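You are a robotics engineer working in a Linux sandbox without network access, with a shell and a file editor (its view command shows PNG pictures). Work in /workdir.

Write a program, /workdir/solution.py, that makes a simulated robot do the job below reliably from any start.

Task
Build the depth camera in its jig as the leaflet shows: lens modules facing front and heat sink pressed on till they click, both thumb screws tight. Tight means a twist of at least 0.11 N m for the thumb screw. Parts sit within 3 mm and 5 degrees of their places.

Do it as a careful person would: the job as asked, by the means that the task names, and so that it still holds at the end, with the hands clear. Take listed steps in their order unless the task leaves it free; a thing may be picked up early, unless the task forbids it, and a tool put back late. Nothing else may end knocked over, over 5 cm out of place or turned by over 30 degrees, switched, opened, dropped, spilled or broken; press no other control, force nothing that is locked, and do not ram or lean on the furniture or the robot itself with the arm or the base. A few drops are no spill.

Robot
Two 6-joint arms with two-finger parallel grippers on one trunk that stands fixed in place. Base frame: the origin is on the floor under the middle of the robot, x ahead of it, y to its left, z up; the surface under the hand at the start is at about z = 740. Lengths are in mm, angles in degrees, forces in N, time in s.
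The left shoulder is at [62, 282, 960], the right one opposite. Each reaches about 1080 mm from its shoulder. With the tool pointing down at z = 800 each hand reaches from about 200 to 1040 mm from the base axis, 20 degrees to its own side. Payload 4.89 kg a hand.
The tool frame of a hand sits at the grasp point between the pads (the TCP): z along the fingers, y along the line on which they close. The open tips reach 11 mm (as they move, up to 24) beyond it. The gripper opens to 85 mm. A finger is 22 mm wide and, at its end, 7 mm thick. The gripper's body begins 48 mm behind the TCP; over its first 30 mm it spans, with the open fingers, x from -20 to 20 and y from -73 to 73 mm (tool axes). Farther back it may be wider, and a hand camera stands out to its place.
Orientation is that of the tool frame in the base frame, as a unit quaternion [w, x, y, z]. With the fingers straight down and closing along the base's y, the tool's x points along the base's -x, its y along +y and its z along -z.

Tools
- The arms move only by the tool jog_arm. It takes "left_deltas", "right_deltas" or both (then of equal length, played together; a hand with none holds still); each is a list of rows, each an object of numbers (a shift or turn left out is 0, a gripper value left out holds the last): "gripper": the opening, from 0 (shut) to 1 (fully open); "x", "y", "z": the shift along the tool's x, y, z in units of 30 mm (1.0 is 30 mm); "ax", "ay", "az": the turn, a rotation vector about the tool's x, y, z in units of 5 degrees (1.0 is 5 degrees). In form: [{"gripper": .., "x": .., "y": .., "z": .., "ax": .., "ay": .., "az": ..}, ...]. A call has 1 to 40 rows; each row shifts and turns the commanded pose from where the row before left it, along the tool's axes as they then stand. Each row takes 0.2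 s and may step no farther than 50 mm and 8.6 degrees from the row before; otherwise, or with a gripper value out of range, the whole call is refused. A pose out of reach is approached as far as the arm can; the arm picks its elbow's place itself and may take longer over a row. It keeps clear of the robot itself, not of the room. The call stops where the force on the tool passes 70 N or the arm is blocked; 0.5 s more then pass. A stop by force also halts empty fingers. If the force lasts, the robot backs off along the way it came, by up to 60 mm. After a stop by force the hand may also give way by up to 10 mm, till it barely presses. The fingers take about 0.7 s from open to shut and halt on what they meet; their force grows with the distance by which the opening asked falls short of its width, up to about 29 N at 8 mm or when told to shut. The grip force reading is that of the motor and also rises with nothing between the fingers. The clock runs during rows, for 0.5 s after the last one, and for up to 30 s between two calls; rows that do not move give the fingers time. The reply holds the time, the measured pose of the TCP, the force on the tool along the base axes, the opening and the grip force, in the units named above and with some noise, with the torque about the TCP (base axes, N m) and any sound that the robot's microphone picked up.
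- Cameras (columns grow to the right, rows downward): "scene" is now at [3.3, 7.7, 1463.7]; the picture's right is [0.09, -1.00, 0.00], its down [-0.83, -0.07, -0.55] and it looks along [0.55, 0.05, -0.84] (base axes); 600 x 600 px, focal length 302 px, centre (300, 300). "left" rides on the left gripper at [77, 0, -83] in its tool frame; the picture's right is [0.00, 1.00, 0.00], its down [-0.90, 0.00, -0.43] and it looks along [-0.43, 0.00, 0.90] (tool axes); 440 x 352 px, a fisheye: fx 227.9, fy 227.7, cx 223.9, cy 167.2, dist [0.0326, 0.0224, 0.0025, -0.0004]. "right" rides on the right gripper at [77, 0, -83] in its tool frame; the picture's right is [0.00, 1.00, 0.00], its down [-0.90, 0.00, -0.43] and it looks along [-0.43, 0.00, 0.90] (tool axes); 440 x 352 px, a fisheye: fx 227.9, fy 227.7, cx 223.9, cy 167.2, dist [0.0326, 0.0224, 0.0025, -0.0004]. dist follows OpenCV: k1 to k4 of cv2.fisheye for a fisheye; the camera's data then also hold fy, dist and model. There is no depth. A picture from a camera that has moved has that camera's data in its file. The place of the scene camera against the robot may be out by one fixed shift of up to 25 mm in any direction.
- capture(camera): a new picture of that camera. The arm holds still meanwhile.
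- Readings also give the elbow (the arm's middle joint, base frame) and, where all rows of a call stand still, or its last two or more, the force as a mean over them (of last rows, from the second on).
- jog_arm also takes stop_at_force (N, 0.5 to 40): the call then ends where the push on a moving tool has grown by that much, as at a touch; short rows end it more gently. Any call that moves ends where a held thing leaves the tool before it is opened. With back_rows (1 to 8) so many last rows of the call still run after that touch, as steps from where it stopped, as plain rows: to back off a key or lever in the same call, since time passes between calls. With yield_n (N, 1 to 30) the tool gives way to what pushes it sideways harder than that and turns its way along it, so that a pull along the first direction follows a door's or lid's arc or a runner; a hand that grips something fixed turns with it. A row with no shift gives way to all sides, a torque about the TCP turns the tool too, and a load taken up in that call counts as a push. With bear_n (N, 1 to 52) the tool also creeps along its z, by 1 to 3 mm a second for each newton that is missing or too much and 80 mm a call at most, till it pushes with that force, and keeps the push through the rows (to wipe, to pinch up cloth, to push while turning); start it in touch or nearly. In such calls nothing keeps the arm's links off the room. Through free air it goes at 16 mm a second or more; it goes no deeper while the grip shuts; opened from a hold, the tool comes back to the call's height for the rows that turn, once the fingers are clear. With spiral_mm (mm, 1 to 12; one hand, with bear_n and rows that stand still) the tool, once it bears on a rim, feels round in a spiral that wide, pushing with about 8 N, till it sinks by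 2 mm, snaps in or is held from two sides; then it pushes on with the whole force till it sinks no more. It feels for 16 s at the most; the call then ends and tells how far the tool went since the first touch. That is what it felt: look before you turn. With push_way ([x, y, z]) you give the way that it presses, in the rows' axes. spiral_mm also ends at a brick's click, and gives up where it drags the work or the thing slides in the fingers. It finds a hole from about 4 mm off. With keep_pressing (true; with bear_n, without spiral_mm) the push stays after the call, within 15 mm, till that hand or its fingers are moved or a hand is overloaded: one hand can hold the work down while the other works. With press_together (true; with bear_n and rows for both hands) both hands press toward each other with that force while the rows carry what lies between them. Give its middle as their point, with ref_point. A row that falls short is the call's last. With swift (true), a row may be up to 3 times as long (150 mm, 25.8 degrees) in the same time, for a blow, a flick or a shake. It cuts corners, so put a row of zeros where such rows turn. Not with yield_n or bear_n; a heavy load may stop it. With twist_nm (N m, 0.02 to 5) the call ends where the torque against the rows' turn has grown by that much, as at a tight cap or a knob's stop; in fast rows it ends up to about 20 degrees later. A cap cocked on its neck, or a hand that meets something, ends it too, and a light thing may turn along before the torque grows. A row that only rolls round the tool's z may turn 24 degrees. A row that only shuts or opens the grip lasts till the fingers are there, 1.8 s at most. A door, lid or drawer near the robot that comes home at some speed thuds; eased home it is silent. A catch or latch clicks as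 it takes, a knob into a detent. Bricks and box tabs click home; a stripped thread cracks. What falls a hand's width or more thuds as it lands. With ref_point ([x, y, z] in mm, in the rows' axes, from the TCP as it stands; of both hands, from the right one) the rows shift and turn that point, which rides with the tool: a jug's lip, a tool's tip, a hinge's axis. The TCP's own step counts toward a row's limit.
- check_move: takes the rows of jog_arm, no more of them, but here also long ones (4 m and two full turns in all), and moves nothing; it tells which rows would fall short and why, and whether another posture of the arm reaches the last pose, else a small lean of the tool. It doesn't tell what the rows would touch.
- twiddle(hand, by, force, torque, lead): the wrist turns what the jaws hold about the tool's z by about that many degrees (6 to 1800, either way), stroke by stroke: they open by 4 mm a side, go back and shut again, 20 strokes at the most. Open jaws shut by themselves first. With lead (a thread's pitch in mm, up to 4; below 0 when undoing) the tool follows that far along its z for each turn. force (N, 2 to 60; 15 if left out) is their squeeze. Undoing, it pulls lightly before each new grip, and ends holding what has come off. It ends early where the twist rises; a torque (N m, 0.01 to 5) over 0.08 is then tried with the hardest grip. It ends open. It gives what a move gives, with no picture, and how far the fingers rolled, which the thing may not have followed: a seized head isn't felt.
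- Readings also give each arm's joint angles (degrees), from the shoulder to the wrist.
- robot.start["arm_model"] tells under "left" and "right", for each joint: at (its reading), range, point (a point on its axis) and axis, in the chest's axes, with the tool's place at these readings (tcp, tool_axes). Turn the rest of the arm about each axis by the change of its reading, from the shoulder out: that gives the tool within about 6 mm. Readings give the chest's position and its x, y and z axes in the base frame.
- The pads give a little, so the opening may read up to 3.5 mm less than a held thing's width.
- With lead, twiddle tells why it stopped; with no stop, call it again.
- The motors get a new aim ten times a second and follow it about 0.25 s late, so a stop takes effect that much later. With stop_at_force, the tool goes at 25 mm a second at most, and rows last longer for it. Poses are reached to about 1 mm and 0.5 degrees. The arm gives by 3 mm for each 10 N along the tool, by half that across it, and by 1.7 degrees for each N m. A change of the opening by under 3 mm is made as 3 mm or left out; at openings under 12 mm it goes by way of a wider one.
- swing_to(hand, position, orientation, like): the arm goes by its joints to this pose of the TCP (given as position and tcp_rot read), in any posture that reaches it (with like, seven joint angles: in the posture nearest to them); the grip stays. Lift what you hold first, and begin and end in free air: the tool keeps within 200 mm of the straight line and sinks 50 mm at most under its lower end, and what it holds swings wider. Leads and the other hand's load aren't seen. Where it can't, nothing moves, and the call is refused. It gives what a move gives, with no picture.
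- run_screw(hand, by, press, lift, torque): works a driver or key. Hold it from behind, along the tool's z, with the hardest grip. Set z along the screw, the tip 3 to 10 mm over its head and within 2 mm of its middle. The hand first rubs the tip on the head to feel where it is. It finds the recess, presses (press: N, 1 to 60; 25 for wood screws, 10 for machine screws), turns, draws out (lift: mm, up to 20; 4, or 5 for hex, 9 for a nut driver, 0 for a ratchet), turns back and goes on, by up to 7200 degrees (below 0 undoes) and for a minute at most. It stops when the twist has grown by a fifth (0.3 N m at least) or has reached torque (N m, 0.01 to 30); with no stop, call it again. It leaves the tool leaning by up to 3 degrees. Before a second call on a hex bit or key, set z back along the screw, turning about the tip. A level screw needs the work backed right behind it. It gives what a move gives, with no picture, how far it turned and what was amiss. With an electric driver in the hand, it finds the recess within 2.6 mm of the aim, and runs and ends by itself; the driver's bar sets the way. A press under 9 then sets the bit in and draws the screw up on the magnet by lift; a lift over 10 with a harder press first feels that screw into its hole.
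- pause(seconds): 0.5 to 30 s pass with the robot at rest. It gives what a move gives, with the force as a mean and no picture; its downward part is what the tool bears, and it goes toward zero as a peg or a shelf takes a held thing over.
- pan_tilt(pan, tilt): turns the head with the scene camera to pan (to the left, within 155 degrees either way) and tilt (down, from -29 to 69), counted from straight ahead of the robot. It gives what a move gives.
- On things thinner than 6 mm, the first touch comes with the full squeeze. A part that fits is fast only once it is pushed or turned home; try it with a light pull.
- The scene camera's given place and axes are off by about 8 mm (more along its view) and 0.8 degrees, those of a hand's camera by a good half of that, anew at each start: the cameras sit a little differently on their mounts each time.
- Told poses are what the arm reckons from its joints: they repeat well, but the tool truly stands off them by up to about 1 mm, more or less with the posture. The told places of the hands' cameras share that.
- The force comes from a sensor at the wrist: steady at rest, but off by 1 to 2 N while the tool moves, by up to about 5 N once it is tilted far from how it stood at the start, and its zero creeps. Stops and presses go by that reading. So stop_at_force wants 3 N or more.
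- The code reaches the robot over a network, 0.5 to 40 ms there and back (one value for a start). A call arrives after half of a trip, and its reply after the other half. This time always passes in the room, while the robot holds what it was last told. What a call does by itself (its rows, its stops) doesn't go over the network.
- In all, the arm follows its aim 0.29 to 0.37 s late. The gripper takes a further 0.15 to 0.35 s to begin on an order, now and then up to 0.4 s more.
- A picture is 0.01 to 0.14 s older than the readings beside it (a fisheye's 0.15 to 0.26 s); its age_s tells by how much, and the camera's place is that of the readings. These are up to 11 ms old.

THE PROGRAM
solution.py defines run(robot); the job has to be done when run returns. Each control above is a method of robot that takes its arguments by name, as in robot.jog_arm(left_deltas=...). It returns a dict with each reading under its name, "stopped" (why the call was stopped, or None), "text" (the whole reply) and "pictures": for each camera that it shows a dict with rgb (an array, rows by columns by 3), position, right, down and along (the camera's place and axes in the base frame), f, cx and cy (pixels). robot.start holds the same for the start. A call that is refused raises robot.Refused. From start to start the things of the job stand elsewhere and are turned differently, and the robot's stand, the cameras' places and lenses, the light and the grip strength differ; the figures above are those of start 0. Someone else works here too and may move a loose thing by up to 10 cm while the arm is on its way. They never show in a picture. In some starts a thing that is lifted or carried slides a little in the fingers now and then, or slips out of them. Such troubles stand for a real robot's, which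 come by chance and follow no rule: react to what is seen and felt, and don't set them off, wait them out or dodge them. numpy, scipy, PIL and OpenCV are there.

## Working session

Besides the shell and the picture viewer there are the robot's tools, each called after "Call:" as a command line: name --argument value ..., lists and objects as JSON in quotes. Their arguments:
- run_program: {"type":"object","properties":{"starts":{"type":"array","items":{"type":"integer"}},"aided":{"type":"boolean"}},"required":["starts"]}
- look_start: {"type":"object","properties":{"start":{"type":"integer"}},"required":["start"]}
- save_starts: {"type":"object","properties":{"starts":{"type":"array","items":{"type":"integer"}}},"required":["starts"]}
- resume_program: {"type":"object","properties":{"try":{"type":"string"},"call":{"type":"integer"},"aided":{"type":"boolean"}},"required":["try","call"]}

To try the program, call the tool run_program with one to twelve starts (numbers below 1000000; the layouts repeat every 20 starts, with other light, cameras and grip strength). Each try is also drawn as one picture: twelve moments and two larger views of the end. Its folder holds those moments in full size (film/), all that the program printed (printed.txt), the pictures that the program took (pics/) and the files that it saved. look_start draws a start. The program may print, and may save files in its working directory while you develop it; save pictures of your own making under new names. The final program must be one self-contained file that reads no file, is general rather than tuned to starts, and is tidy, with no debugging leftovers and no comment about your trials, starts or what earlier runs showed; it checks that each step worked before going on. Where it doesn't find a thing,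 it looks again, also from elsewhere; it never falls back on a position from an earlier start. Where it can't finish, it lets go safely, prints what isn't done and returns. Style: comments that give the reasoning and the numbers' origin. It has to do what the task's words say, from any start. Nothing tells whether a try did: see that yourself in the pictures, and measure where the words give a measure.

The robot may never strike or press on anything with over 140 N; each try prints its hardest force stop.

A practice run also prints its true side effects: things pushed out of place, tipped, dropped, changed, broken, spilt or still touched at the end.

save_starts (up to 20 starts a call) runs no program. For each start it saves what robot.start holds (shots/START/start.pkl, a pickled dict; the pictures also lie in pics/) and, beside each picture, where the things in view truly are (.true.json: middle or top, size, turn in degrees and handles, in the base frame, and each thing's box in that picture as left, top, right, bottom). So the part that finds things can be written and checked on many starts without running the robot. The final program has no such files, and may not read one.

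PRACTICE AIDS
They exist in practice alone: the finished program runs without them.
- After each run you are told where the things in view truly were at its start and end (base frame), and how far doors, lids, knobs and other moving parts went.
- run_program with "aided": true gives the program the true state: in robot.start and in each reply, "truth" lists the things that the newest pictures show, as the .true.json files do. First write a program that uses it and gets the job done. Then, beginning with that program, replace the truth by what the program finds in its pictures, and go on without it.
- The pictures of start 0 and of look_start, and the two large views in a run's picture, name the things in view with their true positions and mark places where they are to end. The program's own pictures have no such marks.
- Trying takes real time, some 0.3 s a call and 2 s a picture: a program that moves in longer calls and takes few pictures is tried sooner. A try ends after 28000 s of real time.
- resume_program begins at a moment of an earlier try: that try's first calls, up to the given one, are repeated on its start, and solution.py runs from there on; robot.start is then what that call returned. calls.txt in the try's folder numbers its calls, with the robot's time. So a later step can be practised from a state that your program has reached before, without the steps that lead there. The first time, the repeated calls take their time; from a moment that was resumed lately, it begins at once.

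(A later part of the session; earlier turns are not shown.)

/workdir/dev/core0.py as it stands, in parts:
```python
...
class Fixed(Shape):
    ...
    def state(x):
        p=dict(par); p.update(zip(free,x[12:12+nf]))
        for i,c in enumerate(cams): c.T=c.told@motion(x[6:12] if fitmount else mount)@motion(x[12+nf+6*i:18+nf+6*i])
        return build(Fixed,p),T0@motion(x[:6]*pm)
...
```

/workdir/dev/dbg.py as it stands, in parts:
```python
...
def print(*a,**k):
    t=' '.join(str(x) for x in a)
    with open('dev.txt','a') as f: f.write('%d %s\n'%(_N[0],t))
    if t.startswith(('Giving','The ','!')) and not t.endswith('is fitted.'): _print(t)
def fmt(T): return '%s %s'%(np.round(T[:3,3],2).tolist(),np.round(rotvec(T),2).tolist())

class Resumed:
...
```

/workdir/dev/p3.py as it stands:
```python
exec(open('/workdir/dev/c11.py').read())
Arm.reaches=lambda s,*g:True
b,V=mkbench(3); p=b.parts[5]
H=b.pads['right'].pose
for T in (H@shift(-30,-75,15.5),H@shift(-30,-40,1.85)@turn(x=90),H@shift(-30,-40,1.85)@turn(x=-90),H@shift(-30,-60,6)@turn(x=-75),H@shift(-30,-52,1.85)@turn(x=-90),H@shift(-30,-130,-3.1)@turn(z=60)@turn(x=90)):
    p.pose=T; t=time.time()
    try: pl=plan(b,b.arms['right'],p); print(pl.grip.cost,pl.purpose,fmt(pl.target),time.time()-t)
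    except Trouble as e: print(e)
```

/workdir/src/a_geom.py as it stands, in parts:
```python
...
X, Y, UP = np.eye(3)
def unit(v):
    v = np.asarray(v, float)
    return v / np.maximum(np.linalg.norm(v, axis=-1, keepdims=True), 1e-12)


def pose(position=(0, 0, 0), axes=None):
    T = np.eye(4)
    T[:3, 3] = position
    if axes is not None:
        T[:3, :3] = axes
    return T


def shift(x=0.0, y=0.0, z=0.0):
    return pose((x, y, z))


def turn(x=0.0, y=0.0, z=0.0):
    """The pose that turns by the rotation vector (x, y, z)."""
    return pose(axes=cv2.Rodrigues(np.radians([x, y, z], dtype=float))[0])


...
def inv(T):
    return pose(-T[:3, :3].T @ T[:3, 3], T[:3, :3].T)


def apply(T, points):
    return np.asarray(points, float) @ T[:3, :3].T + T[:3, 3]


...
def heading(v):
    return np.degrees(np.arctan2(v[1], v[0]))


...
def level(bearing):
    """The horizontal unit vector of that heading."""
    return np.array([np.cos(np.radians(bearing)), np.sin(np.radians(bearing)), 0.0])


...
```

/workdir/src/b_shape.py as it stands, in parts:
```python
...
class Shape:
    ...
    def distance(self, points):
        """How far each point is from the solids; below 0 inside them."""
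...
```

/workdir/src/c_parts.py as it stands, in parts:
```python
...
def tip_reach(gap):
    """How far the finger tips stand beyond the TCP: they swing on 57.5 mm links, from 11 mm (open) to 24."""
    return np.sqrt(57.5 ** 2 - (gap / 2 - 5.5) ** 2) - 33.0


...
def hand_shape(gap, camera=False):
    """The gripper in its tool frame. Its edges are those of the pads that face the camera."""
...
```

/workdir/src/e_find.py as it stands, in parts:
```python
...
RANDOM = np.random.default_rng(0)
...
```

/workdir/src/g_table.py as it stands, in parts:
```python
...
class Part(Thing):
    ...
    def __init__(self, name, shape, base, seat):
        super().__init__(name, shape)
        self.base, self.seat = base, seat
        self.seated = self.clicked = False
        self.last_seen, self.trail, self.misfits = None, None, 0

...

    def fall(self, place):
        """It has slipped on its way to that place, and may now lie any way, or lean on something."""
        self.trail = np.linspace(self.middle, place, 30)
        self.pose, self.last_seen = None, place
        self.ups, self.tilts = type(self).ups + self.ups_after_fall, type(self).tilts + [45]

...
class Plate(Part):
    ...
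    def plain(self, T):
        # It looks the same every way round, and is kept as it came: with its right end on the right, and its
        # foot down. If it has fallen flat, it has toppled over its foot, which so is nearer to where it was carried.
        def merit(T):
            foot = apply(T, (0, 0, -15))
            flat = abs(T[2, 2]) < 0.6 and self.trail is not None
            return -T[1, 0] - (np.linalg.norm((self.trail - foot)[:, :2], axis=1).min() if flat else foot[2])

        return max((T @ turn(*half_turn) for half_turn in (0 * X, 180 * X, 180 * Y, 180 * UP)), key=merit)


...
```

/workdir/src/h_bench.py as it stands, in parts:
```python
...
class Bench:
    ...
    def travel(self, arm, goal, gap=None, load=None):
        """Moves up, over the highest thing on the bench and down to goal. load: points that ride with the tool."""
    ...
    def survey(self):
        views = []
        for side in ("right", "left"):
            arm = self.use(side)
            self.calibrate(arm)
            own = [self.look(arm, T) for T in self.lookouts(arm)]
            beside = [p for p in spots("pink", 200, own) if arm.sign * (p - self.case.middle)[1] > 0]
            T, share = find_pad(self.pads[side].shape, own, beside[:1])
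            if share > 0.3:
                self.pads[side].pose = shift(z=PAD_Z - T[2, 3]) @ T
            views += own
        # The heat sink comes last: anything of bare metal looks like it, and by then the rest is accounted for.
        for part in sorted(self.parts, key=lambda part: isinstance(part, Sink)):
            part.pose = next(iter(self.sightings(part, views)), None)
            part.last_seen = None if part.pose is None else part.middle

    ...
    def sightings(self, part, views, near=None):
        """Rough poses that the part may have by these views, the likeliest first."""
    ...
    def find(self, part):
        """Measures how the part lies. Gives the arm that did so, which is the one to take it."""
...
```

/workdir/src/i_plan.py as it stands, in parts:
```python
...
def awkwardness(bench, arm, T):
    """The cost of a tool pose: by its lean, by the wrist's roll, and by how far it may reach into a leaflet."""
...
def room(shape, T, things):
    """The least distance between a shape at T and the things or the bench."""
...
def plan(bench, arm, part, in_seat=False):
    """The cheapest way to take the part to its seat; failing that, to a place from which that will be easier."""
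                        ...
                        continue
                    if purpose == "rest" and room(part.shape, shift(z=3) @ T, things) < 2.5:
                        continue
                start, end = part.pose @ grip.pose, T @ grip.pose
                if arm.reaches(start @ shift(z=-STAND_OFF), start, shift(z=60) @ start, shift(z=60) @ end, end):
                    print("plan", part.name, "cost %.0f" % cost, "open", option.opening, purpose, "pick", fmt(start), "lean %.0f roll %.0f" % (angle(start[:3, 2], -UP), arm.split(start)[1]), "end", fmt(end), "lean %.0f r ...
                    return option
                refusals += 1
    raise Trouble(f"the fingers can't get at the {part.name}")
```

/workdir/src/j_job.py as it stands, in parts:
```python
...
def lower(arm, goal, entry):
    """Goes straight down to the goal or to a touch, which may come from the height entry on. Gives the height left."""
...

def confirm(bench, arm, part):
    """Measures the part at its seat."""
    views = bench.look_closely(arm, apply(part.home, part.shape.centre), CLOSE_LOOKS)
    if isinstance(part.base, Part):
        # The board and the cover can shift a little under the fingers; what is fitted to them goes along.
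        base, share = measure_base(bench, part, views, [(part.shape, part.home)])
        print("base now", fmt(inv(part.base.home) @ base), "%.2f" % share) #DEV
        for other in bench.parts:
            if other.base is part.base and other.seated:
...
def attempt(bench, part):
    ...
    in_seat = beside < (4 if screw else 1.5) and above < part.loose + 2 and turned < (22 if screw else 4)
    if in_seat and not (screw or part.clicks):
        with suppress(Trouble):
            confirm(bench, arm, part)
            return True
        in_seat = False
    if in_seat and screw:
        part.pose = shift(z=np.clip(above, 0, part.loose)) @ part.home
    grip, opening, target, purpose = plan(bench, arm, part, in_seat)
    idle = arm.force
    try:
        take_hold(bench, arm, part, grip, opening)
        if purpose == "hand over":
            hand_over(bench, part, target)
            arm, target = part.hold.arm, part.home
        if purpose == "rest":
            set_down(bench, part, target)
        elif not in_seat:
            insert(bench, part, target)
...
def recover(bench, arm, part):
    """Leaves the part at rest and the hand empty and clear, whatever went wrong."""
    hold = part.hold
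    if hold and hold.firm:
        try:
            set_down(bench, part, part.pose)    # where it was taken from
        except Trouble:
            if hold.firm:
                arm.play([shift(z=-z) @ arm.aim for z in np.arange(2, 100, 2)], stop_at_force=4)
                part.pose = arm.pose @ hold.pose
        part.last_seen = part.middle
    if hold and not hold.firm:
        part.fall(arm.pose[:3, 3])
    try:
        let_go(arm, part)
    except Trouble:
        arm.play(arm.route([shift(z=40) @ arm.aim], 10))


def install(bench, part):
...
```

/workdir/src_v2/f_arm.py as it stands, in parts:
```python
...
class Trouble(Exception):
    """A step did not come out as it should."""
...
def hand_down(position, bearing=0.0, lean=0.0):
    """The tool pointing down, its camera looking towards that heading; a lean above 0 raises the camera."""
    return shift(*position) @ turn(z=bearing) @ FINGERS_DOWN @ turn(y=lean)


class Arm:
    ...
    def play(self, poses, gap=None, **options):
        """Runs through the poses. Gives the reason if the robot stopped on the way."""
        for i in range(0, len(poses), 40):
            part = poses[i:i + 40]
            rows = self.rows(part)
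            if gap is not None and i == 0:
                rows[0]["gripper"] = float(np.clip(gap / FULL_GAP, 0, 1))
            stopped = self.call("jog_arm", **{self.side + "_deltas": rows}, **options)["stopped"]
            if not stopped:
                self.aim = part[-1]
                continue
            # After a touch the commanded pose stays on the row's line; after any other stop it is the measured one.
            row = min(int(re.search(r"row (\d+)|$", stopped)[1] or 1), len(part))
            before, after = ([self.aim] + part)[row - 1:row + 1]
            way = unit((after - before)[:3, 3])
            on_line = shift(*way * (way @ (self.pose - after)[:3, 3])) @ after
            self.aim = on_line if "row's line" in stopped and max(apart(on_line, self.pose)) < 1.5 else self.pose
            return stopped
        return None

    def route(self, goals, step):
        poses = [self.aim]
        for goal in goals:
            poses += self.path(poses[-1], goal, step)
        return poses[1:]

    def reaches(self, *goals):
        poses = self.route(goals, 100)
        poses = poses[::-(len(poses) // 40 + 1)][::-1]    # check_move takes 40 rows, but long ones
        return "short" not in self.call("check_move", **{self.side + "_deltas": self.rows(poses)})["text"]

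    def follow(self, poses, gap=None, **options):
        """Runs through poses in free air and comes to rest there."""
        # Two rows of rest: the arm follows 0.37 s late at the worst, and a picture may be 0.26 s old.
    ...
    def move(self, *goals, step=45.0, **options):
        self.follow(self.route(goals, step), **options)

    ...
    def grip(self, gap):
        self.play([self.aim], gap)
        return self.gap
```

View /workdir/v/a.png

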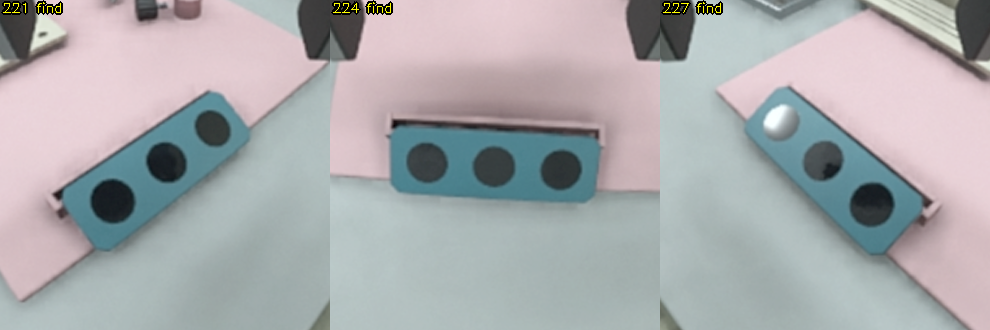

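```bash
cd /workdir && python3 - <<'EOF'
def sub(f,a,b,n=1):
    s=open(f).read(); assert a in s,(f,a); open(f,'w').write(s.replace(a,b,n))
sub('src/i_plan.py','''    raise Trouble(f"the fingers can't get at the {part.name}")
''','''    return None


def way_out(bench, part):
    """The shift that takes a part farthest from what stands round it, with the least rubbing on the way."""
    foot = apply(part.pose, part.shape.hull)[:, 2].min()
    standing = np.vstack([apply(thing.pose, thing.shape.hull) for thing in bench.things(part)])
    standing = standing[(standing[:, 2] > foot + 1) & (np.linalg.norm(standing - part.middle, axis=1) < part.shape.radius + 70)]

    def crowding(way):
        gaps = [part.shape.distance(apply(inv(shift(*t * way) @ part.pose), standing)) for t in (0.25, 0.5, 0.75, 1)]
        return np.exp(-np.array(gaps) / 2).mean() + np.exp(-gaps[-1] / 6).mean() + 1e-6 * np.linalg.norm(way)

    return min((far * level(bearing) for far in (15, 25, 40) for bearing in range(0, 360, 15)), key=crowding)
''')
sub('src/j_job.py','''def confirm(''','''def drag(bench, arm, part):
    """Draws a part that the fingers can't get at into the open, with their tips pressed onto it."""
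    way, things = way_out(bench, part), bench.things(part)
    column = part.middle + np.arange(40, -10, -0.5)[:, None] * UP
    top = column[np.argmax(part.shape.distance(apply(inv(part.pose), column)) < 0)]
    # A long part is touched at two places, so that it doesn't turn.
    gap = 40 if part.size > 60 else 0
    along = heading(part.pose[:3, 0])
    poses = [hand_down(top + tip_reach(gap) * UP, along + bearing) for bearing in ((90, -90) if gap else range(0, 360, 30))]
    touch = min(poses, key=lambda T: awkwardness(bench, arm, T) - 5 * min(3, *(room(hand_shape(gap), shift(*t * way) @ T, things) for t in (0, 0.5, 1))))
    print("drag", part.name, way.round(), fmt(touch)) #DEV
    bench.travel(arm, shift(z=25) @ touch, gap)
    lower(arm, touch, 8)
    stopped = arm.play(arm.route([shift(*way) @ arm.aim], 2), bear_n=6)
    print("dragged", stopped, arm.force, fmt(arm.pose)) #DEV
    arm.aim = arm.pose
    arm.move(shift(z=25) @ arm.aim, step=8)
    part.pose = shift(*way) @ part.pose
    part.last_seen = part.middle


def confirm(''')
sub('src/j_job.py','''    grip, opening, target, purpose = plan(bench, arm, part, in_seat)
    idle = arm.force
''','''    chosen = plan(bench, arm, part, in_seat)
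    if chosen is None:
        drag(bench, arm, part)
        raise Trouble("the fingers could not get at it")
    (grip, opening, target, purpose), idle = chosen, arm.force
''')
EOF
cat > dev/x4.py <<'EOF'

def resume_bench(robot,done):
    robot=Resumed(robot); bench=Bench(robot)
    for a in bench.arms.values(): a.aim=a.pose; a.move(shift(z=max(0,950-a.pose[2,3]))@a.aim,gap=85)
    parts=bench.parts; bench.parts=parts[done:]; bench.survey(); bench.parts=parts
    for p in parts[:done]: p.pose=p.home; p.seated=True
    return bench
def tr(bench,name):
    a=bench.arms['right']; print('! truth',[(t['centre'],t['yaw'],t['tilt']) for t in a.state.get('truth',[]) if t['name']==name])
def run(robot):
    bench=resume_bench(robot,5); p=bench.parts[5]
    p.trail=np.linspace((555,-164,800),(570,-120,800),30); p.tilts=p.tilts+[45]
    arm=bench.find(p); tr(bench,p.name); pl=plan(bench,arm,p); print('! plan',pl and (pl.purpose,pl.grip.cost))
    drag(bench,arm,p); bench.find(p); tr(bench,p.name)
    install(bench,p); tr(bench,p.name)
EOF
./build.sh dev/dbg.py dev/x4.py
```

```text
(no output)
```

Call:
resume_program --try "016_start40" --call 218 --aided true

```text
start 40: the program crashed; ended at 764 s after 202 calls; force stops 0; side effects: none; picture: runs/018_start40/film.png
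truly, at the start (base frame, mm): circuit board middle [773.0, 349.0, 751.0], turned -80.0 degrees; face plate middle [554.0, -164.0, 761.0], turned -93.0 degrees; camera cover middle [709.0, -136.0, 754.0], turned 173.0 degrees; lens module middle [558.0, 3.0, 749.0], turned 88.0 degrees; lens module middle [586.0, 354.0, 754.0], turned -96.0 degrees; lens module middle [578.0, 273.0, 754.0], turned -133.0 degrees; heat sink middle [689.0, 344.0, 754.0], turned -96.0 degrees; thumb screw middle [635.0, -251.0, 754.0], turned -33.0 degrees; thumb screw middle [674.0, -248.0, 756.0], turned 145.0 degrees; parts pad middle [627.0, -199.0, 750.0], turned -93.0 degrees; black plug middle [630.0, 509.0, 746.0], turned -90.0 degrees; black lead middle [537.0, 555.0, 743.0]; black plug middle [630.0, 601.0, 746.0], turned -90.0 degrees; camera case middle [695.0, 30.0, 768.0], turned -90.0 degrees; green plug middle [630.0, 640.0, 746.0], turned -90.0 degrees; parts pad middle [642.0, 283.0, 746.0], turned -96.0 degrees
truly, at the end (base frame, mm): circuit board middle [688.0, 30.0, 766.0], turned -90.0 degrees; face plate middle [528.0, -162.0, 747.0], turned -94.0 degrees; camera cover middle [705.0, -136.0, 754.0], turned 173.0 degrees; lens module middle [658.0, 60.0, 770.0], turned -90.0 degrees; lens module middle [658.0, 30.0, 770.0], turned -89.0 degrees; lens module middle [658.0, 0.0, 770.0], turned -91.0 degrees; heat sink middle [715.0, 30.0, 770.0], turned -90.0 degrees; thumb screw middle [621.0, -245.0, 754.0], turned -31.0 degrees; thumb screw middle [654.0, -254.0, 754.0], turned 87.0 degrees; parts pad middle [622.0, -198.0, 750.0], turned -93.0 degrees; treat box lid flap middle [660.0, -389.0, 741.0], turned to 0.0 degrees (shut 90.0, open 0.0); camera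 case middle [695.0, 30.0, 768.0], turned -90.0 degrees; black lead middle [537.0, 555.0, 743.0]; black plug middle [630.0, 509.0, 746.0], turned -90.0 degrees; treat box left lid wing middle [549.0, -487.0, 741.0], turned to 0.0 degrees (shut 90.0, open 0.0); black plug middle [630.0, 601.0, 746.0], turned -90.0 degrees
truly, parts that move: treat box lid flap turns from 90 (shut) to 0 (open) degrees: 0 at the start, 0 to 0 on the way, 0 at the end; treat box lid turns from 90 (shut) to 0 (open) degrees: 0 at the start, 0 to 0 on the way, 0 at the end; treat box right lid wing turns from 90 (shut) to 0 (open) degrees: 0 at the start, 0 to 0 on the way, 0 at the end; treat box left lid wing turns from 90 (shut) to 0 (open) degrees: 0 at the start, 0 to 0 on the way, 0 at the end; treat box left back ear turns from 90 (shut) to 0 (open) degrees: 0 at the start, 0 to 0 on the way, 0 at the end; treat box left side turns from 90 (shut) to 0 (open) degrees: 0 at the start, 0 to 0 on the way, 0 at the end
! truth [([537.0, -164.0, 751.0], -94.0, 115)]
! plan ('hand over', 9.0)
! truth [([534.0, -163.0, 750.0], -93.0, 115)]
The face plate: the fingers could not get at it.
The face plate: the fingers could not get at it.
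The face plate: the fingers could not get at it.
The face plate: the fingers could not get at it.
The face plate: the fingers could not get at it.
The face plate: the fingers could not get at it.
The face plate: the fingers could not get at it.
The face plate: the fingers shut to 27.9 mm, not to 31.5.
The face plate: the fingers could not get at it.
Traceback (most recent call last):
  File "solution.py", line 1899, in run
    install(bench,p); tr(bench,p.name)
    ~~~~~~~^^^^^^^^^
  File "solution.py", line 1827, in install
    raise Trouble(f"the {part.name} could not be fitted")
<run_path>.Trouble: the face plate could not be fitted
```

```bash
cd /workdir && grep -v "sightings\|calib" runs/018_start40/dev.txt | cut -c1-220 | head -50
```

```text
42 make_out face plate [ 537. -164.  750.] -> [537.56, -163.26, 751.4] [83.99, -88.79, -58.66] tilt 113 sure 0.81
42 ! truth [([537.0, -164.0, 751.0], -94.0, 115)]
43 plan face plate cost 90 open 38.5 hand over pick [530.58, -132.84, 771.73] [-111.5, 117.98, -24.11] lean 23 roll 69 end [635.04, -129.02, 828.0] [0.0, 166.3, 68.88] lean 45 roll -15 room 0.4
43 ! plan ('hand over', 9.0)
43 drag face plate [-40.   0.   0.] [537.56, -163.26, 776.04] [5.06, 179.93, -0.0]
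47 dragged None [2.8 0.1 4.7] [499.4, -163.3, 762.29] [5.03, 179.81, 0.0]
57 make_out face plate [ 498. -163.  751.] -> [535.23, -162.98, 748.58] [85.4, -90.29, -57.1] tilt 115 sure 0.65
57 ! truth [([534.0, -163.0, 750.0], -93.0, 115)]
66 make_out face plate [ 535. -163.  749.] -> [534.56, -163.07, 748.48] [84.91, -89.55, -57.67] tilt 114 sure 0.49
79 make_out face plate [ 535. -163.  747.] -> [534.46, -162.61, 749.2] [84.36, -89.89, -56.74] tilt 115 sure 0.55
79 drag face plate [-40.   0.   0.] [534.46, -162.61, 773.85] [4.76, 179.94, -0.0]
83 dragged None [ 4.3 -0.4  5.7] [496.4, -162.2, 762.59] [5.03, 179.7, -0.18]
84 The face plate: the fingers could not get at it.
93 make_out face plate [ 494. -163.  749.] -> [533.85, -162.7, 748.35] [82.74, -87.45, -59.6] tilt 111 sure 0.77
93 drag face plate [-40.   0.   0.] [533.85, -162.7, 772.49] [4.9, 179.93, -0.0]
97 dragged None [4.5 0.6 6. ] [495.9, -162.8, 762.29] [5.21, 179.7, 0.0]
98 The face plate: the fingers could not get at it.
107 make_out face plate [ 494. -163.  748.] -> [532.18, -162.54, 746.85] [67.77, -71.58, -71.58] tilt 90 sure 0.82
107 drag face plate [-40.   0.   0.] [532.18, -162.54, 770.99] [4.92, 179.93, -0.0]
111 dragged None [4.7 0.1 6.6] [493.8, -162.1, 762.29] [5.57, 179.8, 0.0]
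112 The face plate: the fingers could not get at it.
121 make_out face plate [ 492. -163.  747.] -> [531.27, -162.63, 746.85] [67.35, -72.23, -72.21] tilt 90 sure 0.81
121 drag face plate [-40.   0.   0.] [531.27, -162.63, 770.99] [6.29, 179.89, -0.0]
125 dragged None [ 4.8 -0.3  6.6] [493.5, -162.0, 762.39] [6.3, 179.78, 0.0]
126 The face plate: the fingers could not get at it.
135 make_out face plate [ 491. -163.  747.] -> [529.47, -162.4, 746.85] [67.18, -72.47, -72.46] tilt 90 sure 0.79
135 drag face plate [-40.   0.   0.] [529.47, -162.4, 770.99] [6.81, 179.87, -0.0]
139 dragged None [ 4.9 -0.4  6.8] [491.0, -161.4, 762.49] [7.01, 179.63, 0.0]
140 The face plate: the fingers could not get at it.
149 make_out face plate [ 489. -162.  747.] -> [528.22, -162.17, 746.82] [80.24, -86.54, -62.4] tilt 109 sure 0.74
149 drag face plate [-40.   0.   0.] [528.22, -162.17, 770.96] [7.06, 179.86, -0.0]
153 dragged None [2.8 0.  5.6] [489.8, -160.7, 762.19] [7.02, 179.75, 0.0]
154 The face plate: the fingers could not get at it.
163 make_out face plate [ 488. -162.  747.] -> [527.71, -162.35, 746.8] [79.79, -85.87, -63.19] tilt 108 sure 0.73
163 drag face plate [-40.   0.   0.] [527.71, -162.35, 770.94] [7.16, 179.86, -0.0]
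167 dragged None [ 4.5 -0.1  7.3] [489.8, -163.0, 762.09] [7.54, 179.38, 0.0]
168 The face plate: the fingers could not get at it.
177 make_out face plate [ 488. -162.  747.] -> [526.08, -161.86, 746.1] [77.89, -83.86, -64.79] tilt 105 sure 0.69
178 plan face plate cost 115 open 45.5 hand over pick [521.55, -146.61, 767.53] [-114.41, 124.04, -15.92] lean 15 roll 69 end [635.04, -129.02, 828.0] [0.0, 166.3, 68.88] lean 45 roll -15 room -1.4
180 hover face plate [-0.05, 0.04, 0.12] [-0.0, 0.3, -0.08] share 0.70 paint 0.98
182 gripped 27.9 5.1 [ 4.17 -0.88  6.59] missed [0.08 0.17 0.84]
184 The face plate: the fingers shut to 27.9 mm, not to 31.5.
193 make_out face plate [ 526. -162.  746.] -> [527.96, -161.88, 746.85] [67.76, -71.6, -71.6] tilt 90 sure 0.71
193 drag face plate [-40.   0.   0.] [527.96, -161.88, 771.0] [4.96, 179.93, -0.0]
197 dragged None [4.6 0.  7.1] [490.5, -161.7, 762.09] [4.49, 179.6, 0.0]
198 The face plate: the fingers could not get at it.
```

```bash
cd /workdir && export OMP_NUM_THREADS=1 && python3 - <<'EOF'
f='src/i_plan.py'; s=open(f).read(); s=s[:s.index('def way_out')]+'''def way_out(bench, arm, part):
    """How the shut fingers can push a part into the open: the tool's first pose and its last."""
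    things, hand = bench.things(part), hand_shape(0, True)
    points = apply(part.pose, part.shape.hull)
    foot, top = points[:, 2].min(), points[:, 2].max()
    standing = np.vstack([apply(thing.pose, thing.shape.hull) for thing in things])
    standing = standing[(standing[:, 2] > foot + 1) & (np.linalg.norm(standing - part.middle, axis=1) < part.shape.radius + 70)]

    def crowding(way):
        # What it would rub on the way, and what would stand round it at the end. By the chance factor,
        # a push that has led nowhere is not repeated for ever.
        gaps = [part.shape.distance(apply(inv(shift(*t * way) @ part.pose), standing)) for t in (0.25, 0.5, 0.75, 1)]
        return (np.exp(-np.array(gaps) / 2).sum() / 4 + np.exp(-gaps[-1] / 6).sum() + 0.01 * np.linalg.norm(way)) * RANDOM.uniform(1, 1.3)

    for way in sorted((far * level(bearing) for far in (12, 25, 45) for bearing in range(0, 360, 15)), key=crowding):
        along, across = ((points - part.middle) @ np.stack([unit(way), np.cross(UP, unit(way))], 1)).T
        for turned, half in ((90, 7), (-90, 7), (0, 11), (180, 11)):    # half the size of the shut tips along the way
            behind = part.middle + (along[np.abs(across) < 18 - half].min() - half - 3) * unit(way)
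            for z in np.arange(foot + 1.5, top - 1.5, 3.5):
                first = hand_down((*behind[:2], z + tip_reach(0)), heading(way) + turned)
                poses = [shift(*t * (way + 3 * unit(way))) @ first for t in np.linspace(0, 1, 5)]
                if all(awkwardness(bench, arm, T) < 60 and room(hand, T, things) > 0.7 for T in poses) and arm.reaches(*poses):
                    return first, poses[-1]
    raise Trouble("the fingers can't get at it")
'''
open(f,'w').write(s)
f='src/j_job.py'; s=open(f).read(); a=s.index('def drag('); b=s.index('def confirm(')
s=s[:a]+'''def nudge(bench, arm, part):
    """Pushes a part that can't be gripped where it lies into the open."""
    first, last = way_out(bench, arm, part)
    print("nudge", part.name, fmt(first), (last - first)[:3, 3].round()) #DEV
    bench.travel(arm, shift(z=30) @ first, 0)
    if lower(arm, shift(z=3) @ first, 0) < 1:
        stopped = arm.play(arm.route([last], 3), stop_at_force=8)
        print("nudged", stopped, arm.force, fmt(arm.pose)) #DEV
        part.pose = shift(*(arm.pose - first)[:2, 3]) @ part.pose
        arm.play([shift(*3 * unit((first - last)[:3, 3])) @ arm.aim])
    arm.move(shift(z=30) @ arm.aim, step=8)
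    part.last_seen = part.middle


'''+s[b:]
s=s.replace('''        drag(bench, arm, part)
        raise Trouble("the fingers could not get at it")
''','''        nudge(bench, arm, part)
        return False
''')
open(f,'w').write(s)
f='dev/p3.py'; s=open(f).read()
s=s.replace("try: pl=plan(b,b.arms['right'],p); print(pl.grip.cost,pl.purpose,fmt(pl.target),time.time()-t)","""try:
        pl=plan(b,b.arms['right'],p)
        if pl is None: a,c=way_out(b,b.arms['right'],p); print('push',fmt(inv(H)@a),(inv(H)@c-inv(H)@a)[:3,3].round(),time.time()-t)""")
open(f,'w').write(s)
f='dev/x4.py'; s=open(f).read()
s=s[:s.index("    arm=bench.find(p)")]+"    install(bench,p); tr(bench,p.name)\n"
open(f,'w').write(s)
EOF
python3 dev/p3.py | cut -c1-150; ./build.sh dev/dbg.py dev/x4.py
```

```text
plan face plate cost 6 open 18 seat pick [413.61, -258.89, 793.92] [-129.72, 124.75, 0.06] lean 0 roll 88 end [489.28, -20.52, 803.09] [-127.34, 127.1
plan face plate cost 70 open 45.5 hand over pick [447.41, -227.53, 768.99] [-129.72, 124.75, 0.06] lean 0 roll 84 end [485.08, -180.39, 828.0] [0.0, 1
plan face plate cost 70 open 45.5 hand over pick [449.76, -287.48, 768.93] [-124.74, -129.71, -0.05] lean 0 roll -88 end [485.08, -180.39, 828.0] [0.0
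push [-31.02, -85.58, 32.95] [-179.96, 3.52, -0.08] [ 2. 48.  0.] 0.15389251708984375
push [27.77, -54.26, 25.75] [-124.74, 129.71, -0.05] [-48.   2.  -0.] 0.3040180206298828
plan face plate cost 69 open 45.5 hand over pick [332.11, -247.04, 764.03] [-174.7, 43.17, 0.03] lean 0 roll 144 end [485.08, -180.39, 828.0] [0.0, 16
```

Call:
resume_program --try "016_start40" --call 218 --aided true

```text
start 40: the program ran to its end; ended at 560 s after 119 calls; force stops 0; side effects: none; picture: runs/019_start40/film.png
truly, at the start (base frame, mm): circuit board middle [773.0, 349.0, 751.0], turned -80.0 degrees; face plate middle [554.0, -164.0, 761.0], turned -93.0 degrees; camera cover middle [709.0, -136.0, 754.0], turned 173.0 degrees; lens module middle [558.0, 3.0, 749.0], turned 88.0 degrees; lens module middle [586.0, 354.0, 754.0], turned -96.0 degrees; lens module middle [578.0, 273.0, 754.0], turned -133.0 degrees; heat sink middle [689.0, 344.0, 754.0], turned -96.0 degrees; thumb screw middle [635.0, -251.0, 754.0], turned -33.0 degrees; thumb screw middle [674.0, -248.0, 756.0], turned 145.0 degrees; parts pad middle [627.0, -199.0, 750.0], turned -93.0 degrees; black plug middle [630.0, 509.0, 746.0], turned -90.0 degrees; black lead middle [537.0, 555.0, 743.0]; black plug middle [630.0, 601.0, 746.0], turned -90.0 degrees; camera case middle [695.0, 30.0, 768.0], turned -90.0 degrees; green plug middle [630.0, 640.0, 746.0], turned -90.0 degrees; parts pad middle [642.0, 283.0, 746.0], turned -96.0 degrees
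truly, at the end (base frame, mm): circuit board middle [688.0, 30.0, 766.0], turned -90.0 degrees; face plate middle [640.0, 31.0, 770.0], turned 90.0 degrees; camera cover middle [710.0, -136.0, 754.0], turned 173.0 degrees; lens module middle [658.0, 60.0, 770.0], turned -90.0 degrees; lens module middle [658.0, 30.0, 770.0], turned -89.0 degrees; lens module middle [658.0, 0.0, 770.0], turned -91.0 degrees; heat sink middle [715.0, 30.0, 770.0], turned -90.0 degrees; thumb screw middle [636.0, -251.0, 754.0], turned -33.0 degrees; camera case middle [695.0, 30.0, 768.0], turned -90.0 degrees; parts pad middle [627.0, -199.0, 750.0], turned -93.0 degrees; parts pad middle [642.0, 283.0, 746.0], turned -96.0 degrees; treat box left lid wing middle [549.0, -487.0, 741.0], turned to 0.0 degrees (shut 90.0, open 0.0); treat box left back ear middle [540.0, -596.0, 741.0], turned to 0.0 degrees (shut 90.0, open 0.0); camera leaflet middle [953.0, 138.0, 873.0], turned -90.0 degrees; treat box lid middle [660.0, -490.0, 741.0], turned to 0.0 degrees (shut 90.0, open 0.0); treat box left side middle [539.0, -707.0, 741.0], turned to 0.0 degrees (shut 90.0, open 0.0)
truly, parts that move: treat box lid flap turns from 90 (shut) to 0 (open) degrees: 0 at the start, 0 to 0 on the way, 0 at the end; treat box lid turns from 90 (shut) to 0 (open) degrees: 0 at the start, 0 to 0 on the way, 0 at the end; treat box right lid wing turns from 90 (shut) to 0 (open) degrees: 0 at the start, 0 to 0 on the way, 0 at the end; treat box left lid wing turns from 90 (shut) to 0 (open) degrees: 0 at the start, 0 to 0 on the way, 0 at the end; treat box left back ear turns from 90 (shut) to 0 (open) degrees: 0 at the start, 0 to 0 on the way, 0 at the end; treat box left side turns from 90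 (shut) to 0 (open) degrees: 0 at the start, 0 to 0 on the way, 0 at the end
The face plate: the right arm stopped: stopped in row 4 (right hand): the held thing left the tool; the commanded pose is now the measured one.
The face plate: the fingers shut to 26.4 mm, not to 31.5.
! truth [([640.0, 31.0, 770.0], 90.0, 180)]
```

```bash
cd /workdir && grep -v "sightings\|calib" runs/019_start40/dev.txt | cut -c1-220 | head -70
```

```text
42 make_out face plate [ 537. -164.  750.] -> [537.52, -163.38, 751.19] [84.05, -88.99, -58.68] tilt 113 sure 0.79
43 plan face plate cost 91 open 38.5 hand over pick [530.54, -132.95, 771.52] [-111.28, 118.01, -24.22] lean 23 roll 69 end [634.98, -129.18, 828.0] [0.0, 166.3, 68.88] lean 45 roll -15 room 0.1
45 hover face plate [-0.09, -0.19, -0.45] [-0.0, 0.08, -0.04] share 0.86 paint 0.99
47 gripped 31.5 17.2 [ 0.52 -0.31 -0.06] missed [-0.59 -0.01 -0.39]
51 The face plate: the right arm stopped: stopped in row 4 (right hand): the held thing left the tool; the commanded pose is now the measured one.
64 make_out face plate [ 541. -164.  752.] -> [541.74, -163.82, 753.17] [-48.12, 49.21, -82.72] tilt 62 sure 0.72
65 plan face plate cost 95 open 45.5 hand over pick [530.18, -193.13, 773.04] [113.41, 109.06, 26.33] lean 28 roll -103 end [634.98, -129.18, 828.0] [0.0, 166.3, 68.88] lean 45 roll -15 room -0.6
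67 hover face plate [-0.26, -0.12, -0.23] [0.0, -0.06, 0.03] share 0.88 paint 0.98
69 gripped 26.4 0.6 [-0.37 -0.55 -0.42] missed [ 0.13 -0.04 -0.  ]
71 The face plate: the fingers shut to 26.4 mm, not to 31.5.
80 make_out face plate [ 541. -164.  753.] -> [543.56, -163.43, 753.79] [-50.3, 49.69, -81.04] tilt 64 sure 0.76
81 plan face plate cost 92 open 45.5 hand over pick [533.41, -192.9, 774.18] [113.11, 111.69, 24.64] lean 26 roll -102 end [634.98, -129.18, 828.0] [0.0, 166.3, 68.88] lean 45 roll -15 room -0.4
83 hover face plate [0.14, -0.08, -0.18] [0.0, -0.02, 0.01] share 0.87 paint 0.98
85 gripped 31.5 18.5 [ 0.03 -0.43 -1.14] missed [ 0.56 -0.46  0.06]
88 in hand face plate [0.38, -0.22, -0.03] [0.03, 0.79, -0.32] 0.71 paint 0.92 gap 31.5
92 hand over [-0.68, 0.42, -1.55] [1.03, 0.73, 0.68] 0.85
94 hover face plate [-0.22, 0.01, -0.01] [0.0, 0.18, 0.19] share 0.78 paint 0.55
96 gripped 4.0 38.2 [-1.09 -0.07  0.23] missed [ 0.27 -0.29 -0.12]
102 in hand face plate [0.01, -0.04, 0.05] [0.09, 0.12, 0.03] 0.84 paint 0.80 gap 4.0
102 base [-0.31, -0.05, 0.01] [0.0, -0.0, -0.06] 0.87
104 lowered 1.83 aside [0.0, 0.0, 0.0] [0.0, 0.0, 0.0] dxy [0.27 0.01] F [0.1 0.1 0.8] [-0.08, -0.06, 0.02]
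115 confirm face plate [-0.65, 0.67, 0.04] [-0.12, -0.07, -0.12] beside 0.9 above 0.0 turned 0.2 share 0.73 paint 0.61
115 The face plate is fitted.
115 ! truth [([640.0, 31.0, 770.0], 90.0, 180)]
```

```bash
cd /workdir && python3 - <<'EOF'
def sub(f,a,b,n=1):
    s=open(f).read(); assert a in s,(f,a); open(f,'w').write(s.replace(a,b,n))
f='src/g_table.py'
sub(f,'''    def fall(self, place):
        """It has slipped on its way to that place, and may now lie any way, or lean on something."""
        self.trail = np.linspace(self.middle, place, 30)
        self.pose, self.last_seen = None, place
''','''    def fall(self, T):
        """It has slipped on its way to that pose, and may now lie any way, or lean on something."""
        self.trail = np.linspace(self.pose, T, 30)
        self.pose, self.last_seen = None, apply(T, self.shape.centre)
''')
sub(f,'self.last_seen, self.trail, self.misfits = None, None, 0','self.last_seen, self.trail, self.misfits = None, [], 0')
sub(f,'''        # It looks the same every way round, and is kept as it came: with its right end on the right, and its
        # foot down. If it has fallen flat, it has toppled over its foot, which so is nearer to where it was carried.
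        def merit(T):
            foot = apply(T, (0, 0, -15))
            flat = abs(T[2, 2]) < 0.6 and self.trail is not None
            return -T[1, 0] - (np.linalg.norm((self.trail - foot)[:, :2], axis=1).min() if flat else foot[2])
''','''        # It looks the same every way round, and is kept as it came: with its right end on the right and its foot
        # down. Where it lies flat, its foot is the edge that is nearer to where the foot last was.
        before = [apply(P, (0, 0, -15)) for P in (self.trail if self.pose is None else [self.pose])]

        def merit(T):
            foot = apply(T, (0, 0, -15))
            flat = abs(T[2, 2]) < 0.6 and before
            return -T[1, 0] - (np.linalg.norm((before - foot)[:, :2], axis=1).min() if flat else foot[2])
''')
sub('src/j_job.py','part.fall(arm.pose[:3, 3])','part.fall(arm.pose @ hold.pose)')
sub('src/h_bench.py','''            part.pose = next(iter(self.sightings(part, views)), None)
''','''            part.pose = next(iter(self.sightings(part, views)), None)
''')
EOF
./build.sh dev/dbg.py dev/drop.py
```

```text
(no output)
```

Call:
run_program --starts '[52,53,54,55,56,57,58,59,60,61,62,63]' --aided true

```text
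start 52: the program ran to its end; ended at 1481 s after 700 calls; force stops 0; side effects: none; picture: runs/020_start52/film.png
truly, at the start (base frame, mm): circuit board middle [773.0, 144.0, 756.0], turned 138.0 degrees; face plate middle [554.0, -214.0, 761.0], turned -86.0 degrees; camera cover middle [688.0, -207.0, 755.0], turned 121.0 degrees; lens module middle [610.0, 168.0, 750.0], turned -22.0 degrees; lens module middle [679.0, 332.0, 754.0], turned -152.0 degrees; lens module middle [649.0, 287.0, 754.0], turned -108.0 degrees; heat sink middle [767.0, 317.0, 754.0], turned -108.0 degrees; thumb screw middle [668.0, -372.0, 749.0], turned -174.0 degrees; thumb screw middle [695.0, -309.0, 763.0], turned 94.0 degrees; parts pad middle [630.0, -238.0, 750.0], turned -86.0 degrees; treat box lid flap middle [710.0, -439.0, 741.0], turned to 0.0 degrees (shut 90.0, open 0.0); parts pad middle [708.0, 268.0, 746.0], turned -108.0 degrees; camera case middle [745.0, -20.0, 768.0], turned -90.0 degrees; treat box left lid wing middle [599.0, -537.0, 741.0], turned to 0.0 degrees (shut 90.0, open 0.0); black plug middle [680.0, 459.0, 746.0], turned -90.0 degrees; black lead middle [587.0, 505.0, 743.0]
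truly, at the end (base frame, mm): circuit board middle [738.0, -21.0, 766.0], turned -89.0 degrees; face plate middle [688.0, -21.0, 770.0], turned -90.0 degrees; camera cover middle [745.0, -20.0, 793.0], turned -90.0 degrees; lens module middle [707.0, 9.0, 770.0], turned -88.0 degrees; lens module middle [708.0, -21.0, 770.0], turned -88.0 degrees; lens module middle [708.0, -51.0, 770.0], turned -89.0 degrees; heat sink middle [765.0, -20.0, 770.0], turned -89.0 degrees; thumb screw middle [793.0, 20.0, 792.0], turned -113.0 degrees; black lead middle [587.0, 505.0, 743.0]; treat box left lid wing middle [599.0, -537.0, 741.0], turned to 0.0 degrees (shut 90.0, open 0.0); treat box left back ear middle [590.0, -646.0, 741.0], turned to 0.0 degrees (shut 90.0, open 0.0); black plug middle [680.0, 459.0, 746.0], turned -90.0 degrees; black plug middle [680.0, 551.0, 746.0], turned -90.0 degrees; green plug middle [680.0, 590.0, 746.0], turned -90.0 degrees; treat box lid flap middle [710.0, -439.0, 741.0], turned to 0.0 degrees (shut 90.0, open 0.0); treat box lid middle [710.0, -540.0, 741.0], turned to 0.0 degrees (shut 90.0, open 0.0)
truly, parts that move: treat box lid flap turns from 90 (shut) to 0 (open) degrees: 0 at the start, 0 to 0 on the way, 0 at the end; treat box left lid wing turns from 90 (shut) to 0 (open) degrees: 0 at the start, 0 to 0 on the way, 0 at the end; treat box lid turns from 90 (shut) to 0 (open) degrees: 0 at the start, 0 to 0 on the way, 0 at the end; treat box right lid wing turns from 90 (shut) to 0 (open) degrees: 0 at the start, 0 to 0 on the way, 0 at the end; treat box left back ear turns from 90 (shut) to 0 (open) degrees: 0 at the start, 0 to 0 on the way, 0 at the end; treat box back wall turns from 90 (shut) to 0 (open) degrees: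 -0 at the start, -0 to -0 on the way, -0 at the end
The red lens module: DROP row 16.
The yellow lens module: DROP row 1.
The yellow lens module: the left arm stopped: stopped in row 13 (left hand): the held thing left the tool; the commanded pose is now the measured one.
The yellow lens module: it does not go into its seat.
The heat sink: the fingers shut to 0.0 mm, not to 36.

start 53: the program ran to its end; ended at 1200 s after 516 calls; force stops 0; side effects: none; picture: runs/020_start53/film.png
truly, at the start (base frame, mm): circuit board middle [565.0, -59.0, 748.0], turned -157.0 degrees; face plate middle [585.0, -269.0, 761.0], turned -101.0 degrees; camera cover middle [908.0, -418.0, 750.0], turned -34.0 degrees; lens module middle [553.0, 94.0, 754.0], turned 80.0 degrees; lens module middle [603.0, 258.0, 754.0], turned -103.0 degrees; lens module middle [589.0, 195.0, 754.0], turned -103.0 degrees; heat sink middle [704.0, 235.0, 754.0], turned -103.0 degrees; thumb screw middle [637.0, -386.0, 763.0], turned 79.0 degrees; thumb screw middle [672.0, -392.0, 754.0], turned 78.0 degrees; parts pad middle [650.0, 180.0, 746.0], turned -103.0 degrees; parts pad middle [652.0, -313.0, 750.0], turned -101.0 degrees; treat box lid flap middle [710.0, -489.0, 741.0], turned to 0.0 degrees (shut 90.0, open 0.0); treat box left lid wing middle [600.0, -587.0, 741.0], turned to 0.0 degrees (shut 90.0, open 0.0); black plug middle [680.0, 409.0, 746.0], turned -90.0 degrees; treat box lid middle [710.0, -590.0, 741.0], turned to 0.0 degrees (shut 90.0, open 0.0); black lead middle [587.0, 455.0, 743.0]
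truly, at the end (base frame, mm): circuit board middle [738.0, -70.0, 766.0], turned -89.0 degrees; face plate middle [689.0, -71.0, 770.0], turned -89.0 degrees; camera cover middle [745.0, -69.0, 793.0], turned -90.0 degrees; lens module middle [708.0, -40.0, 770.0], turned -90.0 degrees; lens module middle [709.0, -71.0, 770.0], turned -89.0 degrees; lens module middle [709.0, -101.0, 770.0], turned -89.0 degrees; heat sink middle [765.0, -70.0, 770.0], turned -89.0 degrees; thumb screw middle [793.0, -29.0, 792.0], turned 142.0 degrees; thumb screw middle [793.0, -109.0, 792.0], turned -166.0 degrees; black lead middle [587.0, 455.0, 743.0]; treat box left lid wing middle [600.0, -587.0, 741.0], turned to 0.0 degrees (shut 90.0, open 0.0); black plug middle [680.0, 501.0, 746.0], turned -90.0 degrees; green plug middle [679.0, 540.0, 746.0], turned -90.0 degrees; black plug middle [680.0, 409.0, 746.0], turned -90.0 degrees; treat box left back ear middle [590.0, -696.0, 741.0], turned to 0.0 degrees (shut 90.0, open 0.0); parts pad middle [652.0, -313.0, 750.0], turned -101.0 degrees
truly, parts that move: treat box lid flap turns from 90 (shut) to 0 (open) degrees: 0 at the start, 0 to 0 on the way, 0 at the end; treat box left lid wing turns from 90 (shut) to 0 (open) degrees: 0 at the start, 0 to 0 on the way, 0 at the end; treat box lid turns from 90 (shut) to 0 (open) degrees: 0 at the start, 0 to 0 on the way, 0 at the end; treat box right lid wing turns from 90 (shut) to 0 (open) degrees: 0 at the start, 0 to 0 on the way, 0 at the end; treat box left back ear turns from 90 (shut) to 0 (open) degrees: 0 at the start, 0 to 0 on the way, 0 at the end; treat box right back ear turns from 90 (shut) to 0 (open) degrees: 0 at the start, 0 to 0 on the way, 0 at the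 end; treat box back wall turns from 90 (shut) to 0 (open) degrees: -0 at the start, -0 to -0 on the way, -0 at the end
The blue lens module: DROP row 11.
The face plate: DROP row 9.
The cover: DROP row 11.
The left thumb screw: DROP row 9.
The right thumb screw: DROP row 6.

start 54: the program ran to its end; ended at 1425 s after 656 calls; force stops 0; side effects: none; picture: runs/020_start54/film.png
truly, at the start (base frame, mm): circuit board middle [698.0, 243.0, 759.0], turned 70.0 degrees; face plate middle [587.0, -202.0, 761.0], turned -94.0 degrees; camera cover middle [483.0, -32.0, 753.0], turned 56.0 degrees; lens module middle [559.0, 218.0, 754.0], turned -72.0 degrees; lens module middle [512.0, 358.0, 754.0], turned -92.0 degrees; lens module middle [538.0, 280.0, 754.0], turned -72.0 degrees; heat sink middle [616.0, 374.0, 754.0], turned -72.0 degrees; thumb screw middle [654.0, -345.0, 756.0], turned 172.0 degrees; thumb screw middle [724.0, -334.0, 756.0], turned 100.0 degrees; parts pad middle [598.0, 299.0, 746.0], turned -72.0 degrees; black plug middle [580.0, 509.0, 746.0], turned -90.0 degrees; black lead middle [487.0, 555.0, 743.0]; camera case middle [645.0, 30.0, 768.0], turned -90.0 degrees; parts pad middle [660.0, -237.0, 750.0], turned -94.0 degrees; black plug middle [580.0, 601.0, 746.0], turned -90.0 degrees; camera leaflet middle [905.0, -4.0, 873.0], turned -91.0 degrees
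truly, at the end (base frame, mm): circuit board middle [637.0, 30.0, 766.0], turned -90.0 degrees; face plate middle [588.0, 29.0, 770.0], turned -90.0 degrees; camera cover middle [644.0, 30.0, 793.0], turned -90.0 degrees; lens module middle [607.0, 60.0, 770.0], turned -90.0 degrees; lens module middle [607.0, 30.0, 770.0], turned -90.0 degrees; lens module middle [607.0, 0.0, 770.0], turned -90.0 degrees; heat sink middle [641.0, 64.0, 769.0], turned 13.0 degrees; thumb screw middle [693.0, 70.0, 792.0], turned 88.0 degrees; thumb screw middle [693.0, -10.0, 792.0], turned -57.0 degrees; treat box left lid wing middle [499.0, -487.0, 741.0], turned to 0.0 degrees (shut 90.0, open 0.0); black lead middle [487.0, 555.0, 743.0]; treat box left back ear middle [490.0, -596.0, 741.0], turned to 0.0 degrees (shut 90.0, open 0.0); black plug middle [580.0, 509.0, 746.0], turned -90.0 degrees; treat box lid middle [610.0, -490.0, 741.0], turned to 0.0 degrees (shut 90.0, open 0.0); black plug middle [580.0, 601.0, 746.0], turned -90.0 degrees; treat box lid flap middle [610.0, -389.0, 741.0], turned to 0.0 degrees (shut 90.0, open 0.0)
truly, parts that move: treat box lid flap turns from 90 (shut) to 0 (open) degrees: 0 at the start, 0 to 0 on the way, 0 at the end; treat box lid turns from 90 (shut) to 0 (open) degrees: 0 at the start, 0 to 0 on the way, 0 at the end; treat box right lid wing turns from 90 (shut) to 0 (open) degrees: 0 at the start, 0 to 0 on the way, 0 at the end; treat box left lid wing turns from 90 (shut) to 0 (open) degrees: 0 at the start, 0 to 0 on the way, 0 at the end; treat box left back ear turns from 90 (shut) to 0 (open) degrees: 0 at the start, 0 to 0 on the way, 0 at the end; treat box back wall turns from 90 (shut) to 0 (open) degrees: -0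 at the start, -0 to -0 on the way, -0 at the end; treat box right back ear turns from 90 (shut) to 0 (open) degrees: 0 at the start, 0 to 0 on the way, 0 at the end
The circuit board: DROP row 2.
The red lens module: DROP row 3.
The yellow lens module: DROP row 7.
The heat sink: DROP row 11.
The heat sink: the heat sink is nowhere to be seen.
! FAILED the heat sink could not be fitted
The face plate: DROP row 5.
The face plate: the right arm stopped: stopped in row 7 (right hand): the held thing left the tool; the commanded pose is now the measured one.

start 55: the program ran to its end; ended at 1466 s after 690 calls; force stops 0; side effects: none; picture: runs/020_start55/film.png
truly, at the start (base frame, mm): circuit board middle [580.0, 34.0, 748.0], turned -55.0 degrees; face plate middle [583.0, -269.0, 761.0], turned -65.0 degrees; camera cover middle [652.0, -199.0, 755.0], turned 110.0 degrees; lens module middle [608.0, 166.0, 754.0], turned -46.0 degrees; lens module middle [616.0, 330.0, 754.0], turned 5.0 degrees; lens module middle [617.0, 252.0, 754.0], turned -91.0 degrees; heat sink middle [706.0, 329.0, 754.0], turned -177.0 degrees; thumb screw middle [696.0, -333.0, 763.0], turned 115.0 degrees; thumb screw middle [765.0, -320.0, 756.0], turned 172.0 degrees; parts pad middle [680.0, 252.0, 746.0], turned -91.0 degrees; parts pad middle [664.0, -265.0, 750.0], turned -65.0 degrees; black plug middle [680.0, 459.0, 746.0], turned -90.0 degrees; camera case middle [745.0, -20.0, 768.0], turned -90.0 degrees; black lead middle [587.0, 505.0, 743.0]
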